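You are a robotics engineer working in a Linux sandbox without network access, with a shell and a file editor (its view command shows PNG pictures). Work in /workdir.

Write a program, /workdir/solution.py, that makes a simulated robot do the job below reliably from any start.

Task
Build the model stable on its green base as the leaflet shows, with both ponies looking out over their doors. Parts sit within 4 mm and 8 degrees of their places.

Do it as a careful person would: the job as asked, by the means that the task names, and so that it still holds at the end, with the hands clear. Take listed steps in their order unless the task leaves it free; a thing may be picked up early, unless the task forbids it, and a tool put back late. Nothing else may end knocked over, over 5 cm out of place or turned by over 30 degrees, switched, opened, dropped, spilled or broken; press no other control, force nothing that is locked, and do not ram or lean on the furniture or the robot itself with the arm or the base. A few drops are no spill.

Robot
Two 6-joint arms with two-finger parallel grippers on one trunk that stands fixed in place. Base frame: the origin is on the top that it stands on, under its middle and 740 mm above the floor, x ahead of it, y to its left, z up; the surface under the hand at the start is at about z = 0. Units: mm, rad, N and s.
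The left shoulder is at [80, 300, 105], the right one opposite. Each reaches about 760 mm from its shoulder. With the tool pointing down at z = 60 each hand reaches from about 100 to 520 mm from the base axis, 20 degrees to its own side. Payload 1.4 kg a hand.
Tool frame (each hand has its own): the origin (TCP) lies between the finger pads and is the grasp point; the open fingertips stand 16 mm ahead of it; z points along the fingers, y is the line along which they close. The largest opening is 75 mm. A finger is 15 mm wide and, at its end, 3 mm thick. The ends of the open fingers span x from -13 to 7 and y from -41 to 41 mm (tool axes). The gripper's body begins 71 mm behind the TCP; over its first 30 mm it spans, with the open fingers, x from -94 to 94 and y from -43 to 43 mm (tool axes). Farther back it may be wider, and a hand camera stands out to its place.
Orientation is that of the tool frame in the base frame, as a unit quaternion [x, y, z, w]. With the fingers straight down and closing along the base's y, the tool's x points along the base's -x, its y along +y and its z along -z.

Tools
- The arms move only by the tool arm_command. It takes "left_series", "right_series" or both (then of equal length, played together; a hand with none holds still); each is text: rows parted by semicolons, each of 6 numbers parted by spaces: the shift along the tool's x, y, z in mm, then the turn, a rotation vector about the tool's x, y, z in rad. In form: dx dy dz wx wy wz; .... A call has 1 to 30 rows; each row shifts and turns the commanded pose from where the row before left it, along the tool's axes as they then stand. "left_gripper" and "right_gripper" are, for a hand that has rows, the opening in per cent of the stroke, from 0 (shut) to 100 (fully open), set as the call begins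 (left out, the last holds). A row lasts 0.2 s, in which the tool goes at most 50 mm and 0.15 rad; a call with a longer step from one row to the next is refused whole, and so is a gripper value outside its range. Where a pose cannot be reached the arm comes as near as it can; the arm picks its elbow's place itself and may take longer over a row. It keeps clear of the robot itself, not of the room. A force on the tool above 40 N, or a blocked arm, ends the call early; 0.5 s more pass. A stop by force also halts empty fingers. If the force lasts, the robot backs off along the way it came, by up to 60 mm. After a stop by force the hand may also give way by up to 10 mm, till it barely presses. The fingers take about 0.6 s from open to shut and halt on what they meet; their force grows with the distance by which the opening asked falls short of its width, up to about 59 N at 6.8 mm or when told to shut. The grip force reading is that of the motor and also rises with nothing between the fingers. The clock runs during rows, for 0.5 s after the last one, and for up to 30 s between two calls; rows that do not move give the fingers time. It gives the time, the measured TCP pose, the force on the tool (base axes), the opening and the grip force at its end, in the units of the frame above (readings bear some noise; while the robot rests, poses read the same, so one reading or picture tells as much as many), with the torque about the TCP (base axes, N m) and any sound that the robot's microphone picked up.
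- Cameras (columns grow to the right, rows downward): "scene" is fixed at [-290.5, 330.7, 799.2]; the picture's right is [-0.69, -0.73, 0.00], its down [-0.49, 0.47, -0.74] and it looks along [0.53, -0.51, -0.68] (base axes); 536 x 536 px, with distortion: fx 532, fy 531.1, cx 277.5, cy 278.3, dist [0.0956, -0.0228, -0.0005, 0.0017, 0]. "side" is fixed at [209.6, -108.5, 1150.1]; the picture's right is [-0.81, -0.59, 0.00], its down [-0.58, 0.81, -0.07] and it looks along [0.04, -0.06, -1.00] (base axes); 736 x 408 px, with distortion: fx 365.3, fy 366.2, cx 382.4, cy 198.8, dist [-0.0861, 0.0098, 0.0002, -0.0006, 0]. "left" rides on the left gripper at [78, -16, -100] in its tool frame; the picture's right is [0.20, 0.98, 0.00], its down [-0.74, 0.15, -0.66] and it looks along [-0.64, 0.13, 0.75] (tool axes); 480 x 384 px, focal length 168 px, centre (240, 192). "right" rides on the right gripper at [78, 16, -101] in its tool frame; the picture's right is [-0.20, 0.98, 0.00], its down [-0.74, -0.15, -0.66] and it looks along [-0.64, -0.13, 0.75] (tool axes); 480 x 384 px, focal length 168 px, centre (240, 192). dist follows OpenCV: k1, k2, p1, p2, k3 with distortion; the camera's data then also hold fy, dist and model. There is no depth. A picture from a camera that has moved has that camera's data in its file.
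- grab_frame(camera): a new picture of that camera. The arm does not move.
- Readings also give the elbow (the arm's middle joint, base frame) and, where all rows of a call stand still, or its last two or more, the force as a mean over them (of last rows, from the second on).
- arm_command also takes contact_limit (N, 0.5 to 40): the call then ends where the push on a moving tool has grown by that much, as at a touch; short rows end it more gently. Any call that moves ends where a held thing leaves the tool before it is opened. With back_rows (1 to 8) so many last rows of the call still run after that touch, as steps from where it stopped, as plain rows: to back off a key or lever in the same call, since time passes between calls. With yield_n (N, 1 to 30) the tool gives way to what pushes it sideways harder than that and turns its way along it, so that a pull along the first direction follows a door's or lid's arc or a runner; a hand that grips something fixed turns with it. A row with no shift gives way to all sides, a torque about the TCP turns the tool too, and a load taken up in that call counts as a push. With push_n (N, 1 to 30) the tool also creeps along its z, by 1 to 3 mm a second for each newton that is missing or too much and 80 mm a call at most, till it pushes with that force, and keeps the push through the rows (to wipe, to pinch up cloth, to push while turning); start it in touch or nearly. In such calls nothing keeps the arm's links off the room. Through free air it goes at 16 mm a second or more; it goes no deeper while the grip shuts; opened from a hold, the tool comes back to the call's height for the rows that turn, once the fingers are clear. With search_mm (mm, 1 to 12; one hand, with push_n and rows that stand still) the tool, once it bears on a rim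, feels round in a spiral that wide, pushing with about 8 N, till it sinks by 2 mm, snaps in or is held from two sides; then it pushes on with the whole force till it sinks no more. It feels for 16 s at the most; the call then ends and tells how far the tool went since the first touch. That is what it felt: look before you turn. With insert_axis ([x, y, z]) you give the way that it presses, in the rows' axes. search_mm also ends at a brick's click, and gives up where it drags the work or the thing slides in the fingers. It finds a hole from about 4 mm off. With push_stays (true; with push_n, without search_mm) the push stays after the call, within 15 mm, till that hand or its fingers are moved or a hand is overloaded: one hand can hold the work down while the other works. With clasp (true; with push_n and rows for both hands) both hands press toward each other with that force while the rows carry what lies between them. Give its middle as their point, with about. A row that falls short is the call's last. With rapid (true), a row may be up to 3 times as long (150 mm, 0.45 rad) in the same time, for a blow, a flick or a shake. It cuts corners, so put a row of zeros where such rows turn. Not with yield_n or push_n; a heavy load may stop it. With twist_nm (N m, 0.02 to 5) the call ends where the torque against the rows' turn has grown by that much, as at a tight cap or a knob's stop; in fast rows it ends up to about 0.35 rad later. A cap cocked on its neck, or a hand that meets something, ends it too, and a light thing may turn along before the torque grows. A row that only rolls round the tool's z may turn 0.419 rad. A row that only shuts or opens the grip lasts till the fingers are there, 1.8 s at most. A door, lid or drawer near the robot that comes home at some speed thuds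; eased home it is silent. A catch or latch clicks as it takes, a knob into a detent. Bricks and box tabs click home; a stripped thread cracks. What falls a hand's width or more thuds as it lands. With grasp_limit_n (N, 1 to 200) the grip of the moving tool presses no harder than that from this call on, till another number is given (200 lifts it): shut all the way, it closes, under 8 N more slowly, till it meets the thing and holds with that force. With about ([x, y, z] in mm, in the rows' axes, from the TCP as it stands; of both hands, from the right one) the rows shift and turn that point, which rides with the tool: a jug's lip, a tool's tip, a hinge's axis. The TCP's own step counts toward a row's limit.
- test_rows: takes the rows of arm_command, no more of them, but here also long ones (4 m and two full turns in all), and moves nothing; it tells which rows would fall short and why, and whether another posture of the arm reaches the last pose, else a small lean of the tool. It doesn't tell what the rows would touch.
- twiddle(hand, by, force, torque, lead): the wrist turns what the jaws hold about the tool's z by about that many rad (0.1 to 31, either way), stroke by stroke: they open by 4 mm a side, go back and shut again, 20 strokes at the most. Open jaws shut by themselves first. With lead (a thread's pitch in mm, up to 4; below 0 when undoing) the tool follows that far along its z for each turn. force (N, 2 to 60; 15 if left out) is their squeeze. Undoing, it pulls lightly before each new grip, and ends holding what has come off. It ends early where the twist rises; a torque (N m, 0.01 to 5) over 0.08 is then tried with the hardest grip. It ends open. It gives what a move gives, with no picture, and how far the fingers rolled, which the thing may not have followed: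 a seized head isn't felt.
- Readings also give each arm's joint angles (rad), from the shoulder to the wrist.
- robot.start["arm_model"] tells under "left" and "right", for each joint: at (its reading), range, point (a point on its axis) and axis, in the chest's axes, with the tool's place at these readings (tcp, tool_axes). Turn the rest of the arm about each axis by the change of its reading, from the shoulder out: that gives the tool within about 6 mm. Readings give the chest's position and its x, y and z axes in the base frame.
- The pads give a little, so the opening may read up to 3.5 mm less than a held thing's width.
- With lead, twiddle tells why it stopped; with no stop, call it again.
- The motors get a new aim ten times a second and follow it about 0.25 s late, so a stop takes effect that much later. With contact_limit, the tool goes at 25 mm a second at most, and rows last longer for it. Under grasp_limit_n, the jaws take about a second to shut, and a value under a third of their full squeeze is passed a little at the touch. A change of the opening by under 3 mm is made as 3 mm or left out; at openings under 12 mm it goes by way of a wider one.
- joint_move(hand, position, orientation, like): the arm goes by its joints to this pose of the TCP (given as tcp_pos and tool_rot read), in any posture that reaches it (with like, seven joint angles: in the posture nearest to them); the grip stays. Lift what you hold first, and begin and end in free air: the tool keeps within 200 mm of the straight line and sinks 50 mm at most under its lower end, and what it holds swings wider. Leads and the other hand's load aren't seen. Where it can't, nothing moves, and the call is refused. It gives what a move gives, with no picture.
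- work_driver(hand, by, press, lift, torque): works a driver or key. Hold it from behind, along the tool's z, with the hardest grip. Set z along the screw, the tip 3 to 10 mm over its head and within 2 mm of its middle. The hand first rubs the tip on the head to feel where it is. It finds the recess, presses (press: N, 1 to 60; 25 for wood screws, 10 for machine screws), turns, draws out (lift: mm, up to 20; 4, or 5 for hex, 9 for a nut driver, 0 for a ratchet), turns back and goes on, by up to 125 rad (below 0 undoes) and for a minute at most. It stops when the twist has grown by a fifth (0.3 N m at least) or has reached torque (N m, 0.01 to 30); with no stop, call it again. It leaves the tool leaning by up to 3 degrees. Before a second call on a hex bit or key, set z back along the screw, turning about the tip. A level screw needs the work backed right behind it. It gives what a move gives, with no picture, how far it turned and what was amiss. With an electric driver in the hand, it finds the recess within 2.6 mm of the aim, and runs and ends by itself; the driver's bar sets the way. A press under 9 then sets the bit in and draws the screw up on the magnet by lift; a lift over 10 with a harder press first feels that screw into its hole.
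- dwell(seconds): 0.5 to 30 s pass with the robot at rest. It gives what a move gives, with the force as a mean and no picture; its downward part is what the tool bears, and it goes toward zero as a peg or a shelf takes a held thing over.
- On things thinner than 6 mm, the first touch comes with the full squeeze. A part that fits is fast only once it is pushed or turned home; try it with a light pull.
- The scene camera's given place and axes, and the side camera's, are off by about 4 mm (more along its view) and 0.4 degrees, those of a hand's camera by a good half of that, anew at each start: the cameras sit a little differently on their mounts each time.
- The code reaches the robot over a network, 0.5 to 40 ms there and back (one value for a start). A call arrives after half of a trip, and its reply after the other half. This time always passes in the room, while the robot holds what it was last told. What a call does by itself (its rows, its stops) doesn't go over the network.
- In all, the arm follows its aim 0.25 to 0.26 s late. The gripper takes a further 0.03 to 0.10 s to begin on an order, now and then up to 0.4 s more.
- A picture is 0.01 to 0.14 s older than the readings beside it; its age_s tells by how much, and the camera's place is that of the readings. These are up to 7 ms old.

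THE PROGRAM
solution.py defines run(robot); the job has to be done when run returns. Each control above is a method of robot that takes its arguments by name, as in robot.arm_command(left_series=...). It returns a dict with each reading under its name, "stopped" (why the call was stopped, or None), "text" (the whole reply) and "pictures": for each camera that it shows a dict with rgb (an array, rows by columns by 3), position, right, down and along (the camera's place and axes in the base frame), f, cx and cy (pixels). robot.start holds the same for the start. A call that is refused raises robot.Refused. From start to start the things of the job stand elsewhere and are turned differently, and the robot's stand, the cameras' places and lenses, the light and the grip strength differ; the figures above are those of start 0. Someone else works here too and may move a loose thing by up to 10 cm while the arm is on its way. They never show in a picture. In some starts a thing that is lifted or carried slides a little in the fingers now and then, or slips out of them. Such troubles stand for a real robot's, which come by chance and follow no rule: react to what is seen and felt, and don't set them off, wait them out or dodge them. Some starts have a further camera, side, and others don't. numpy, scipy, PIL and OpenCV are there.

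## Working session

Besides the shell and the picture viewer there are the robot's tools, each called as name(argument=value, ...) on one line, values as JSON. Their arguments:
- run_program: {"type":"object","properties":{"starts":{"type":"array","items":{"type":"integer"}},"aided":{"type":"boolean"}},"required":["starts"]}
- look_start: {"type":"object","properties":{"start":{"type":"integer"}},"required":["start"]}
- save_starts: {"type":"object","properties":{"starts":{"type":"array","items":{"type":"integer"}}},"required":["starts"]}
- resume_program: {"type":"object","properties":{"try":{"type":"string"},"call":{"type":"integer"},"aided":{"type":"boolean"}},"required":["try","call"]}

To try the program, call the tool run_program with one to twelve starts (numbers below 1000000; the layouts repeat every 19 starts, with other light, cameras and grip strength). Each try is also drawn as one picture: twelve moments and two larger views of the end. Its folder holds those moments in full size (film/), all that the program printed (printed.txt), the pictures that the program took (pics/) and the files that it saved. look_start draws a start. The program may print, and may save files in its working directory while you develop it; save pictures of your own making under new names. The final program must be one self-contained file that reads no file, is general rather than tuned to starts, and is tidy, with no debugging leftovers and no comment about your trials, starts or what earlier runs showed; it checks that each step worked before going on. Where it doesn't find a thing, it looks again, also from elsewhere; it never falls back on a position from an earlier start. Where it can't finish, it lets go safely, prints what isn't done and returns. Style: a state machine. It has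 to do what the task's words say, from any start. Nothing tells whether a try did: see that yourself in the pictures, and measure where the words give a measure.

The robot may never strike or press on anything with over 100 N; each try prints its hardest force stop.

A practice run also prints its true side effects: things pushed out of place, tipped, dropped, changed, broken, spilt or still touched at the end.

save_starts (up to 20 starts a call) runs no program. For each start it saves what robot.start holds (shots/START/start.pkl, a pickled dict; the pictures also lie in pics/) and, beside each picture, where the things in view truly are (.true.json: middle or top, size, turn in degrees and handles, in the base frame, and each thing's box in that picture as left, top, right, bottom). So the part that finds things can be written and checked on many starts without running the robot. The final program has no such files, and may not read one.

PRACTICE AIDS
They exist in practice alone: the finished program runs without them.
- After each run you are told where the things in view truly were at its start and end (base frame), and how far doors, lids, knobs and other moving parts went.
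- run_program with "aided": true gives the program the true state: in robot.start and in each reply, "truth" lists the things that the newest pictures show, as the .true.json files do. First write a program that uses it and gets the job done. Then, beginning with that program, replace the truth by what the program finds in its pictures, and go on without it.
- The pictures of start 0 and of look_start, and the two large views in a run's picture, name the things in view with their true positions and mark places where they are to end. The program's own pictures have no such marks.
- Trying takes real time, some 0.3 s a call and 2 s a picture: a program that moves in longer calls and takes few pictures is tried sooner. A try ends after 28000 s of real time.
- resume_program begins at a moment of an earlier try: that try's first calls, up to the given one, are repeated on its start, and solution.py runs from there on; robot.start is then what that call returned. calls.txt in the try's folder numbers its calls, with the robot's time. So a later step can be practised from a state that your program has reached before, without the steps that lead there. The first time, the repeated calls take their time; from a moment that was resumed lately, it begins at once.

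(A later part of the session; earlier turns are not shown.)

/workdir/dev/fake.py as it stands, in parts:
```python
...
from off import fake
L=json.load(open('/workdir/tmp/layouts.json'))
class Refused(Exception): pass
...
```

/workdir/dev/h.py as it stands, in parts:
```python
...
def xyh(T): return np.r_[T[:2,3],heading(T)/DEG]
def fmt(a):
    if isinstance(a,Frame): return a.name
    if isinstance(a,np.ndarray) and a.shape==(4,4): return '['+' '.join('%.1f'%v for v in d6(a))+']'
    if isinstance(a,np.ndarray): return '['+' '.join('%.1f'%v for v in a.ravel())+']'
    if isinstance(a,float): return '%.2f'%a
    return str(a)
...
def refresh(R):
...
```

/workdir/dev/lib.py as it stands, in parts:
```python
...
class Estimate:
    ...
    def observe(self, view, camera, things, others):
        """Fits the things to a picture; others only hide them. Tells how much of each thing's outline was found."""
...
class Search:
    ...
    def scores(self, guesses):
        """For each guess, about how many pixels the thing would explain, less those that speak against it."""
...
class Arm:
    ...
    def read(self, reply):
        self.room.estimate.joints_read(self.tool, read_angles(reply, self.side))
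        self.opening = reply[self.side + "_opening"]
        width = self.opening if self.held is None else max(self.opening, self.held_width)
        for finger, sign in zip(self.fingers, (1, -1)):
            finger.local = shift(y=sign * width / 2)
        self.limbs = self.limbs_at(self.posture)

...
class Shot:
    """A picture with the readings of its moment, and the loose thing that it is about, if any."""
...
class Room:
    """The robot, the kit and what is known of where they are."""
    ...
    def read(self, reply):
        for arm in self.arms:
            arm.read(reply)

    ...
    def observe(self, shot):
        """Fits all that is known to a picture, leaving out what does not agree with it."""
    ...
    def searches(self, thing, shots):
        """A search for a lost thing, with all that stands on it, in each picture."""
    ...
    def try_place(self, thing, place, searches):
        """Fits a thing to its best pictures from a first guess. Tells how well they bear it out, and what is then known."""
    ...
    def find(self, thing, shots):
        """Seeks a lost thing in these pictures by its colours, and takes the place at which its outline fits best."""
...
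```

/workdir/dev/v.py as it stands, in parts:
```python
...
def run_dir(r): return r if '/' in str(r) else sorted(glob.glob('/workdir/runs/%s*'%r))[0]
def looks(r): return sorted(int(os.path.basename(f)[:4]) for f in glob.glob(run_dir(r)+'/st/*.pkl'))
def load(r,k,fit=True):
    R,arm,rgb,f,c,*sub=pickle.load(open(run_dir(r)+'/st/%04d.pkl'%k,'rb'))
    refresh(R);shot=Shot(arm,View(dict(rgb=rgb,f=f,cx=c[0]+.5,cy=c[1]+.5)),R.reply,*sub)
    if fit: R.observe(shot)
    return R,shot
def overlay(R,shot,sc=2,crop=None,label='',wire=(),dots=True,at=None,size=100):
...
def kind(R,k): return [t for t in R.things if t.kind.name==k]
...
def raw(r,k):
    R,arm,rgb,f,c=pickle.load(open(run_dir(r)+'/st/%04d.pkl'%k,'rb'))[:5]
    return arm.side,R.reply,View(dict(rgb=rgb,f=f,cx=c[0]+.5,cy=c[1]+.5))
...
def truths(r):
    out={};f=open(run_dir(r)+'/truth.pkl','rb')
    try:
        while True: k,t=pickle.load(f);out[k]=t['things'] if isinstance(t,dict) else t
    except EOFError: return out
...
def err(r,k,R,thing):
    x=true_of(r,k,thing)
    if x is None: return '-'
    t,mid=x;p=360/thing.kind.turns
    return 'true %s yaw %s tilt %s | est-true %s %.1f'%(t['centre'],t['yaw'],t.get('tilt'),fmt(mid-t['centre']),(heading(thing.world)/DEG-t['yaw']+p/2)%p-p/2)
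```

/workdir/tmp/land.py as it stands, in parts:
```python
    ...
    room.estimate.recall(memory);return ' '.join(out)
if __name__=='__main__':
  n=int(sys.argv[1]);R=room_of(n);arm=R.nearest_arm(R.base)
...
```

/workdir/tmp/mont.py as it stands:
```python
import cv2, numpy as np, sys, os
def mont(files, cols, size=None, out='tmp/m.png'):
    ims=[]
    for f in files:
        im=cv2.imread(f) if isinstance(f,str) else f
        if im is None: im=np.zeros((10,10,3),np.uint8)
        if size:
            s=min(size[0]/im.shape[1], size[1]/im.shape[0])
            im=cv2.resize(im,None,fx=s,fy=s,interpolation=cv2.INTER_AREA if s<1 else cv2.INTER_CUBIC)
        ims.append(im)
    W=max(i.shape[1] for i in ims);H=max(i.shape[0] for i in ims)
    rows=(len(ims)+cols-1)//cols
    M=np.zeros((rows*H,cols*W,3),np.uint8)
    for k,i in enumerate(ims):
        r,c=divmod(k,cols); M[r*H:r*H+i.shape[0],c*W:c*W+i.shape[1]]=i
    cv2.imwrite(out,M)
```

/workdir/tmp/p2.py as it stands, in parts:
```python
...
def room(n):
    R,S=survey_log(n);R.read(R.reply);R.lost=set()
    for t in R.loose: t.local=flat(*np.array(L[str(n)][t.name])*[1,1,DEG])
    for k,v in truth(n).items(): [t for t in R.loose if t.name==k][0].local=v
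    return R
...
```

run_program(starts=[114,116,118,123], aided=true)

```text
start 114: the program ran to its end; ended at 1147 s after 742 calls; force stops 0; side effects: none; picture: runs/029_start114/film.png
truly, at the start (base frame, mm): stable base middle [253.0, -212.0, 8.0], turned 2.0 degrees; grooved post middle [440.0, 147.0, 64.0], turned -87.0 degrees; grooved post middle [443.0, 100.0, 64.0], turned -87.0 degrees; grooved post middle [446.0, 52.0, 64.0], turned -87.0 degrees; grooved post middle [448.0, 4.0, 64.0], turned -87.0 degrees; grooved post middle [451.0, -44.0, 64.0], turned -87.0 degrees; grooved post middle [454.0, -92.0, 64.0], turned -87.0 degrees; red wall middle [263.0, 182.0, 55.0], turned -9.0 degrees; red wall middle [257.0, 143.0, 55.0], turned -9.0 degrees; red wall middle [250.0, 105.0, 55.0], turned -9.0 degrees; red wall middle [244.0, 66.0, 55.0], turned -9.0 degrees; stall divider middle [238.0, 28.0, 55.0], turned -9.0 degrees; green half door middle [231.0, -11.0, 33.0], turned -9.0 degrees; green half door middle [225.0, -49.0, 33.0], turned -9.0 degrees; brown pony middle [75.0, -598.0, 39.0], turned 6.0 degrees; grey pony middle [120.0, -403.0, 39.0], turned 29.0 degrees
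truly, at the end (base frame, mm): stable base middle [287.0, -221.0, 8.0], turned -22.0 degrees; grooved post middle [173.0, -208.0, 63.0], turned 158.0 degrees; grooved post middle [276.0, -249.0, 63.0], turned -112.0 degrees; grooved post middle [214.0, -106.0, 63.0], turned -111.0 degrees; grooved post middle [316.0, -146.0, 63.0], turned 158.0 degrees; grooved post middle [378.0, -289.0, 63.0], turned 158.0 degrees; grooved post middle [418.0, -187.0, 63.0], turned 159.0 degrees; red wall middle [194.0, -157.0, 66.0], turned -111.0 degrees; red wall middle [266.0, -126.0, 66.0], turned -22.0 degrees; red wall middle [367.0, -167.0, 66.0], turned -21.0 degrees; red wall middle [399.0, -238.0, 66.0], turned 69.0 degrees; stall divider middle [296.0, -197.0, 66.0], turned 69.0 degrees; green half door middle [226.0, -228.0, 44.0], turned -21.0 degrees; green half door middle [328.0, -269.0, 44.0], turned -22.0 degrees; brown pony middle [243.0, -182.0, 51.0], turned -112.0 degrees; grey pony middle [345.0, -223.0, 51.0], turned -111.0 degrees
The stable is built.

start 116: the program ran to its end; ended at 1264 s after 887 calls; force stops 0; side effects: none; picture: runs/029_start116/film.png
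truly, at the start (base frame, mm): stable base middle [320.0, 210.0, 8.0], turned -176.0 degrees; grooved post middle [436.0, 710.0, 64.0], turned -94.0 degrees; grooved post middle [433.0, 662.0, 64.0], turned -94.0 degrees; grooved post middle [429.0, 614.0, 64.0], turned -94.0 degrees; grooved post middle [425.0, 566.0, 64.0], turned -94.0 degrees; grooved post middle [422.0, 518.0, 64.0], turned -94.0 degrees; grooved post middle [418.0, 471.0, 64.0], turned -94.0 degrees; red wall middle [212.0, 676.0, 55.0], turned 12.0 degrees; red wall middle [221.0, 638.0, 55.0], turned 12.0 degrees; red wall middle [229.0, 599.0, 55.0], turned 12.0 degrees; red wall middle [237.0, 561.0, 55.0], turned 12.0 degrees; stall divider middle [245.0, 523.0, 55.0], turned 12.0 degrees; green half door middle [253.0, 485.0, 33.0], turned 12.0 degrees; green half door middle [261.0, 447.0, 33.0], turned 12.0 degrees; brown pony middle [119.0, -109.0, 39.0], turned -122.0 degrees; grey pony middle [112.0, 44.0, 39.0], turned 35.0 degrees
truly, at the end (base frame, mm): stable base middle [281.0, 192.0, 8.0], turned -165.0 degrees; grooved post middle [167.0, 193.0, 63.0], turned -165.0 degrees; grooved post middle [274.0, 221.0, 63.0], turned -165.0 degrees; grooved post middle [195.0, 86.0, 63.0], turned 105.0 degrees; grooved post middle [302.0, 115.0, 63.0], turned 105.0 degrees; grooved post middle [380.0, 250.0, 63.0], turned -165.0 degrees; grooved post middle [409.0, 143.0, 63.0], turned -165.0 degrees; red wall middle [182.0, 140.0, 66.0], turned -75.0 degrees; red wall middle [250.0, 101.0, 66.0], turned 15.0 degrees; red wall middle [356.0, 129.0, 66.0], turned 15.0 degrees; red wall middle [395.0, 196.0, 66.0], turned -75.0 degrees; stall divider middle [288.0, 168.0, 66.0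], turned -75.0 degrees; green half door middle [222.0, 207.0, 44.0], turned 15.0 degrees; green half door middle [327.0, 235.0, 44.0], turned 15.0 degrees; brown pony middle [340.0, 187.0, 51.0], turned 105.0 degrees; grey pony middle [234.0, 159.0, 51.0], turned 105.0 degrees
The stable is built.

start 118: the program ran to its end; ended at 1097 s after 746 calls; force stops 0; side effects: none; picture: runs/029_start118/film.png
truly, at the start (base frame, mm): stable base middle [282.0, -316.0, 8.0], turned 13.0 degrees; grooved post middle [377.0, 129.0, 64.0], turned -91.0 degrees; grooved post middle [376.0, 81.0, 64.0], turned -91.0 degrees; grooved post middle [375.0, 33.0, 64.0], turned -91.0 degrees; grooved post middle [375.0, -15.0, 64.0], turned -91.0 degrees; grooved post middle [374.0, -63.0, 64.0], turned -91.0 degrees; grooved post middle [373.0, -111.0, 64.0], turned -91.0 degrees; red wall middle [176.0, 81.0, 55.0], turned 22.0 degrees; red wall middle [190.0, 45.0, 55.0], turned 22.0 degrees; red wall middle [205.0, 9.0, 55.0], turned 22.0 degrees; red wall middle [220.0, -27.0, 55.0], turned 22.0 degrees; stall divider middle [234.0, -63.0, 55.0], turned 22.0 degrees; green half door middle [249.0, -99.0, 33.0], turned 22.0 degrees; green half door middle [264.0, -135.0, 33.0], turned 22.0 degrees; brown pony middle [128.0, -533.0, 39.0], turned -57.0 degrees; grey pony middle [189.0, -669.0, 39.0], turned -105.0 degrees
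truly, at the end (base frame, mm): stable base middle [370.0, -368.0, 8.0], turned 39.0 degrees; grooved post middle [234.0, -376.0, 63.0], turned -141.0 degrees; grooved post middle [320.0, -306.0, 63.0], turned -141.0 degrees; grooved post middle [304.0, -461.0, 63.0], turned 129.0 degrees; grooved post middle [389.0, -391.0, 63.0], turned 129.0 degrees; grooved post middle [405.0, -236.0, 63.0], turned -141.0 degrees; grooved post middle [475.0, -321.0, 63.0], turned -140.0 degrees; red wall middle [277.0, -340.0, 66.0], turned 39.0 degrees; red wall middle [269.0, -418.0, 66.0], turned -51.0 degrees; red wall middle [362.0, -271.0, 66.0], turned 39.0 degrees; red wall middle [439.0, -278.0, 66.0], turned -51.0 degrees; stall divider middle [354.0, -348.0, 66.0], turned -51.0 degrees; green half door middle [347.0, -425.0, 44.0], turned 39.0 degrees; green half door middle [432.0, -356.0, 44.0], turned 39.0 degrees; brown pony middle [315.0, -388.0, 51.0], turned -51.0 degrees; grey pony middle [401.0, -318.0, 51.0], turned -51.0 degrees
The stable is built.

start 123: the program ran to its end; ended at 673 s after 388 calls; force stops 0; side effects: none; picture: runs/029_start123/film.png
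truly, at the start (base frame, mm): stable base middle [321.0, -255.0, 8.0], turned 178.0 degrees; grooved post middle [363.0, 157.0, 64.0], turned -66.0 degrees; grooved post middle [382.0, 113.0, 64.0], turned -66.0 degrees; grooved post middle [402.0, 69.0, 64.0], turned -66.0 degrees; grooved post middle [422.0, 25.0, 64.0], turned -66.0 degrees; grooved post middle [442.0, -18.0, 64.0], turned -66.0 degrees; grooved post middle [461.0, -62.0, 64.0], turned -66.0 degrees; red wall middle [138.0, 128.0, 55.0], turned 12.0 degrees; red wall middle [146.0, 90.0, 55.0], turned 12.0 degrees; red wall middle [154.0, 52.0, 55.0], turned 12.0 degrees; red wall middle [162.0, 14.0, 55.0], turned 12.0 degrees; stall divider middle [170.0, -25.0, 55.0], turned 12.0 degrees; green half door middle [178.0, -63.0, 33.0], turned 12.0 degrees; green half door middle [186.0, -101.0, 33.0], turned 12.0 degrees; brown pony middle [150.0, -437.0, 39.0], turned 101.0 degrees; grey pony middle [225.0, -553.0, 39.0], turned -62.0 degrees
truly, at the end (base frame, mm): stable base middle [325.0, -232.0, 8.0], turned 156.0 degrees; grooved post middle [193.0, -261.0, 63.0], turned -114.0 degrees; grooved post middle [237.0, -160.0, 63.0], turned -24.0 degrees; grooved post middle [293.0, -305.0, 63.0], turned -114.0 degrees; grooved post middle [338.0, -204.0, 63.0], turned -114.0 degrees; grooved post middle [394.0, -349.0, 63.0], turned -113.0 degrees; grooved post middle [438.0, -249.0, 63.0], turned -113.0 degrees; red wall middle [132.0, 140.0, 55.0], turned 15.0 degrees; red wall middle [142.0, 102.0, 55.0], turned 15.0 degrees; red wall middle [152.0, 65.0, 55.0], turned 15.0 degrees; red wall middle [162.0, 27.0, 55.0], turned 15.0 degrees; stall divider middle [172.0, -11.0,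 55.0], turned 15.0 degrees; green half door middle [182.0, -48.0, 33.0], turned 15.0 degrees; green half door middle [192.0, -86.0, 33.0], turned 15.0 degrees; brown pony middle [368.0, -272.0, 51.0], turned 66.0 degrees; grey pony middle [267.0, -227.0, 51.0], turned 66.0 degrees
Not in place: divider, wall, wall, wall, wall, door, door, roof, vane (no hand can bring the divider to its place).
```

View /workdir/runs/029_start114/film.png

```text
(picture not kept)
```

```bash
cd /workdir; cat > tmp/sum.py <<'E'
import sys,glob,re,collections
for d in sorted(glob.glob('/workdir/runs/%s*'%sys.argv[1])):
    L=open(d+'/log.txt').read().split('\n');cur='';out=[]
    for l in L:
        w=l.split()
        if len(w)<2: continue
        if w[1]=='=====': cur=w[2][:4]+'@'+w[0]
        if w[1] in('RETRY','STICKS','TRACK','UNFITTED','STOP','ASIDE','SEEK','TROUBLE','CRASH') or (w[1]=='SOUND' and 'thud' in l):
            out.append((cur,w[1][:5] if w[1] not in('TROUBLE','CRASH','SOUND') else w[0]+' '+' '.join(w[1:])[:70]))
    s='';last=None
    for (c,e),g in __import__('itertools').groupby(out):
        n=len(list(g));s+=(' | '+c+':' if c!=last else '')+' '+e+('x%d'%n if n>1 else '');last=c
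    print(d.split('/')[-1],L[-2].split()[0],s[:int(sys.argv[2]) if len(sys.argv)>2 else 700])
E
python tmp/sum.py 029 900; grep -A14 "^37[0-9] > choose" runs/029_start123/log.txt | cut -c1-150 | head -30
```

```text
029_start114 742  | trou@58: TRACKx2 | grey@90: UNFITx2 | brow@122: UNFITx4 TRACK UNFIT TRACK | post@220: TRACK | wall@399: TRACK | door@562: TRACK | roof@665: TRACK | vane@700: RETRY
029_start116 887  | brow@146: TRACKx2 | grey@183: UNFIT | post@358: TRACK RETRY | post@401: TRACK RETRY | wall@496: RETRY | swiv@773: TRACKx2 791 TROUBLE the vane does not sit well | roof@796: RETRY | vane@846: RETRY
029_start118 746  | trou@56: TRACK | grey@88: TRACKx2 | roof@667: RETRY
029_start123 388  | brow@92: UNFITx2 TRACK | grey@126: UNFIT | post@260: TRACK | post@335: TRACKx2 373 TROUBLE no hand can bring the divider to its place 375 TROUBLE no hand can bring the divider to its place 377 TROUBLE no hand can bring the divider to its place 379 TROUBLE no hand can bring the divider to its place 381 TROUBLE no hand can bring the divider to its place 383 TROUBLE no hand can bring the divider to its place 385 TROUBLE no hand can bring the divider to its place 387 TROUBLE no hand can bring the divider to its place
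370 > choose
370 > plan
373 refit panel rack 0.65 0.65
373 inspect divider 125 0 755 491
373 refit divider 0.00 0.18
373 refit door 0.00 0.00
373 refit door 0.00 0.00
373 TROUBLE no hand can bring the divider to its place
373 > recover
373 > choose
373 > plan
375 refit panel rack 0.62 0.62
375 inspect divider 142 21 860 539
375 refit divider 0.14 0.14
375 refit door 0.00 0.00
375 refit door 0.00 0.00
375 TROUBLE no hand can bring the divider to its place
375 > recover
375 > choose
375 > plan
377 refit panel rack 0.62 0.62
377 inspect divider 142 22 868 544
377 refit divider 0.14 0.15
377 refit door 0.00 0.00
377 refit door 0.00 0.00
377 TROUBLE no hand can bring the divider to its place
377 > recover
377 > choose
377 > plan
379 refit panel rack 0.62 0.62
```

```bash
cd /workdir && cat > tmp/t.py <<'E'
from v import *
r='029_start123';T=truths(r);last=None
for k in sorted(T):
    d=[t for t in T[k] if 'divider' in t['name']]
    if d and (last is None or norm(np.subtract(d[0]['centre'],last))>1.5): print(k,d[0]['centre'],d[0]['yaw'],d[0].get('tilt'));last=d[0]['centre']
ims=[]
for k in looks(r):
    if k in(373,):
        R,s=load(r,k,False);print(err(r,k,R,kind(R,'divider')[0]));ims.append(overlay(R,s,2,label=k))
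for k in looks(r)[::12]:
    R,s=load(r,k,False);print(k,xyh(R.panel_rack.world),xyh(kind(R,'divider')[0].world),end='; ')
mont(ims,1)
E
./r tmp/t.py; sed -n 1,12p runs/029_start123/log.txt | cut -c1-120;  grep "=====" runs/029_start123/log.txt | cut -c1-100
```

```text
5 [170.0, -25.0, 55.0] 12.0 0
48 [172.0, -14.0, 55.0] 14.0 0
50 [172.0, -11.0, 55.0] 15.0 0
true [172.0, -11.0, 55.0] yaw 15.0 tilt 0 | est-true [-41.6 177.7 -0.0] -3.3
5 [0. 0. 0.] [  0. -39.   0.]; 30 [0. 0. 0.] [  0. -39.   0.]; 62 [ 138.5  128.2 -168.2] [ 130.5  166.4 -168.2]; 92 [ 138.6  128.2 -168.2] [ 130.6  166.4 -168.2]; 123 [ 138.4  128.4 -168.2] [ 130.4  166.6 -168.2]; 153 [ 138.3  128.4 -168.2] [ 130.4  166.6 -168.2]; 182 [ 138.4  128.4 -168.3] [ 130.5  166.6 -168.3]; 212 [ 138.4  128.4 -168.2] [ 130.4  166.6 -168.2]; 245 [ 138.4  128.4 -168.3] [ 130.5  166.5 -168.3]; 279 [ 138.3  128.4 -168.3] [ 130.4  166.6 -168.3]; 309 [ 138.4  128.4 -168.3] [ 130.4  166.6 -168.3]; 344 [ 138.3  128.5 -168.3] [ 130.4  166.7 -168.3]; 375 [ 132.3  140.3 -165.5] [ 122.6  178.  -165.5]; 0 > survey
33 > arrange
35 refit base 0.90 0.90
35 inspect base 326 298 326 298
35 rehearse [349.1 -219.3 0.0 -0.0 0.0 147.3] 179.87
35 rehearse [381.2 -218.0 0.0 -0.0 0.0 141.7] 276.41
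35 rehearse [340.1 -192.6 0.0 -0.0 0.0 153.3] 272.78
35 rehearse [344.0 -243.8 0.0 -0.0 0.0 142.6] 179.28
35 rehearse [376.8 -197.9 0.0 -0.0 0.0 148.8] 180.20
35 rehearse [281.5 -312.5 0.0 0.0 -0.0 -150.6] 259.98
35 rehearse [324.7 -231.3 0.0 -0.0 0.0 156.0] 176.52
35 rehearse [352.5 -192.2 0.0 -0.0 0.0 143.3] 177.93
57 ===== trough [55.0 -72.0] right True [8.4 0.0 23.0 -0.0 -160.0 -0.0] 3.62
92 ===== brown pony [-55.0 25.0] right True [4.0 -0.0 47.0 180.0 -0.0 -0.0] 2.55
126 ===== grey pony [55.0 25.0] right True [12.3 0.0 45.5 -0.0 -160.0 -0.0] 1.33
159 ===== post [-110.0 -30.0] right True [30.1 0.0 82.7 116.4 -116.4 -20.5] 2.86
192 ===== post [-110.0 80.0] right True [38.0 0.0 65.8 110.4 -110.4 -29.6] 2.59
225 ===== post [0.0 -30.0] right True [38.0 0.0 65.8 110.4 -110.4 -29.6] 2.60
260 ===== post [0.0 80.0] right True [38.0 0.0 65.8 110.4 -110.4 -29.6] 2.28
296 ===== post [110.0 -30.0] right True [38.0 0.0 65.8 110.4 -110.4 -29.6] 2.34
335 ===== post [110.0 80.0] right True [46.8 0.0 59.9 105.4 -105.4 -36.3] 2.38
```

View /workdir/tmp/m.png

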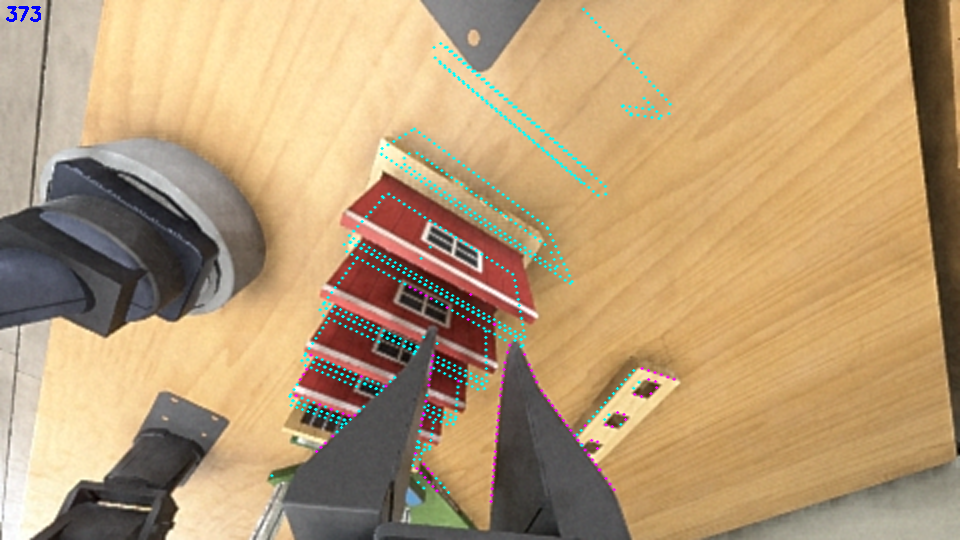

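```bash
cd /workdir && cat > tmp/sv.py <<'E'
# replays the survey of a run and compares with the layout table
from v import *
import json
L=json.load(open('/workdir/tmp/layouts.json'))
class Rb: pass
def survey_of(r):
    d=run_dir(r);ks=[k for k in looks(r)][:14];R=pickle.load(open(glob.glob(d+'/ck0_*')[0],'rb'))[0];refresh(R);shots=[]
    for k in ks:
        side,reply,view=raw(r,k);shots.append(Shot(R.arms[side=='right'],view,reply))
    R.reply=shots[-1].reply;return R,shots
def seek_all(room,shots):
    for thing in room.loose*2:
        if thing in room.lost and room.find(thing,shots) and thing in (room.panel_rack,room.roof,room.leaflet):
            for shot in shots: room.observe(shot)
    for shot in shots: room.observe(shot)
def verdict(R,n):
    out=[]
    for t in R.loose:
        e=xyh(t.world)-L[str(n%19)][t.name];p=360/t.kind.turns;e[2]=(e[2]+p/2)%p-p/2
        if t in R.lost: out.append(t.name+' LOST')
        elif norm(e[:2])>12 or abs(e[2])>8: out.append(t.name+fmt(e))
    return out
if __name__=='__main__':
    for r in sys.argv[1:]:
      for d in sorted(glob.glob('/workdir/runs/%s*'%r)):
        t0=time.time();R,shots=survey_of(d);seek_all(R,shots);print(d[-12:],verdict(R,int(d.split('start')[-1])),'%.0fs'%(time.time()-t0),flush=True)
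E
cat > tmp/t.py <<'E'
from sv import *
R,shots=survey_of('029_start123')
_t=Room.try_place
def tp(s,thing,place,searches):
    r=_t(s,thing,place,searches)
    if thing is s.panel_rack: print(place*[1,1,57.3],'->',r[1]*[1,1,57.3],r[0],sum(x.scores(r[1][None])[0] for x in searches.values()))
    return r
Room.try_place=tp
R.find(R.base,shots);R.find(R.panel_rack,shots)
R.lost.add(R.panel_rack);S=R.searches(R.panel_rack,shots);R.lost.remove(R.panel_rack);R.try_place(R.panel_rack,np.array([163,14,12*DEG]),S)
E
./r tmp/t.py
```

```text
[155.5  17.7  11.3] -> [158.1  12.9  12.1] 13832.705716852879 2982.613112303675
[ 124.1  177.6 -168.9] -> [ 132.1  167.2 -168.3] 3690.582128290687 1489.1045327749275
[ 115.   132.2 -157.6] -> [ 118.9  124.2 -168.3] 38.30732237449173 1373.4307010955088
[158.1  12.9 192.1] -> [ 158.1   12.9 -167.9] -0.0 -13314.971984469707
[163.  14.  12.] -> [164.3  13.8  11.6] 15121.277027746994 8162.518570138349
```

```bash
cd /workdir; wc -l src/*.py; ls; cat build.py
```

```text
   166 src/10_math.py
   225 src/20_shapes.py
   394 src/30_vision.py
   151 src/35_finding.py
   188 src/40_space.py
   124 src/45_parts.py
   187 src/50_arm.py
   235 src/60_room.py
   230 src/70_plan.py
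   271 src/80_handling.py
   166 src/90_job.py
  2337 total
build.py
dev
pics
r
runs
shots
solution.py
src
start0
tmp
import glob
parts=[open(f).read().strip('\n') for f in sorted(glob.glob('/workdir/src/[0-9]*.py'))]
open('/workdir/dev/lib.py','w').write('\n\n\n'.join(parts)+'\n')
```

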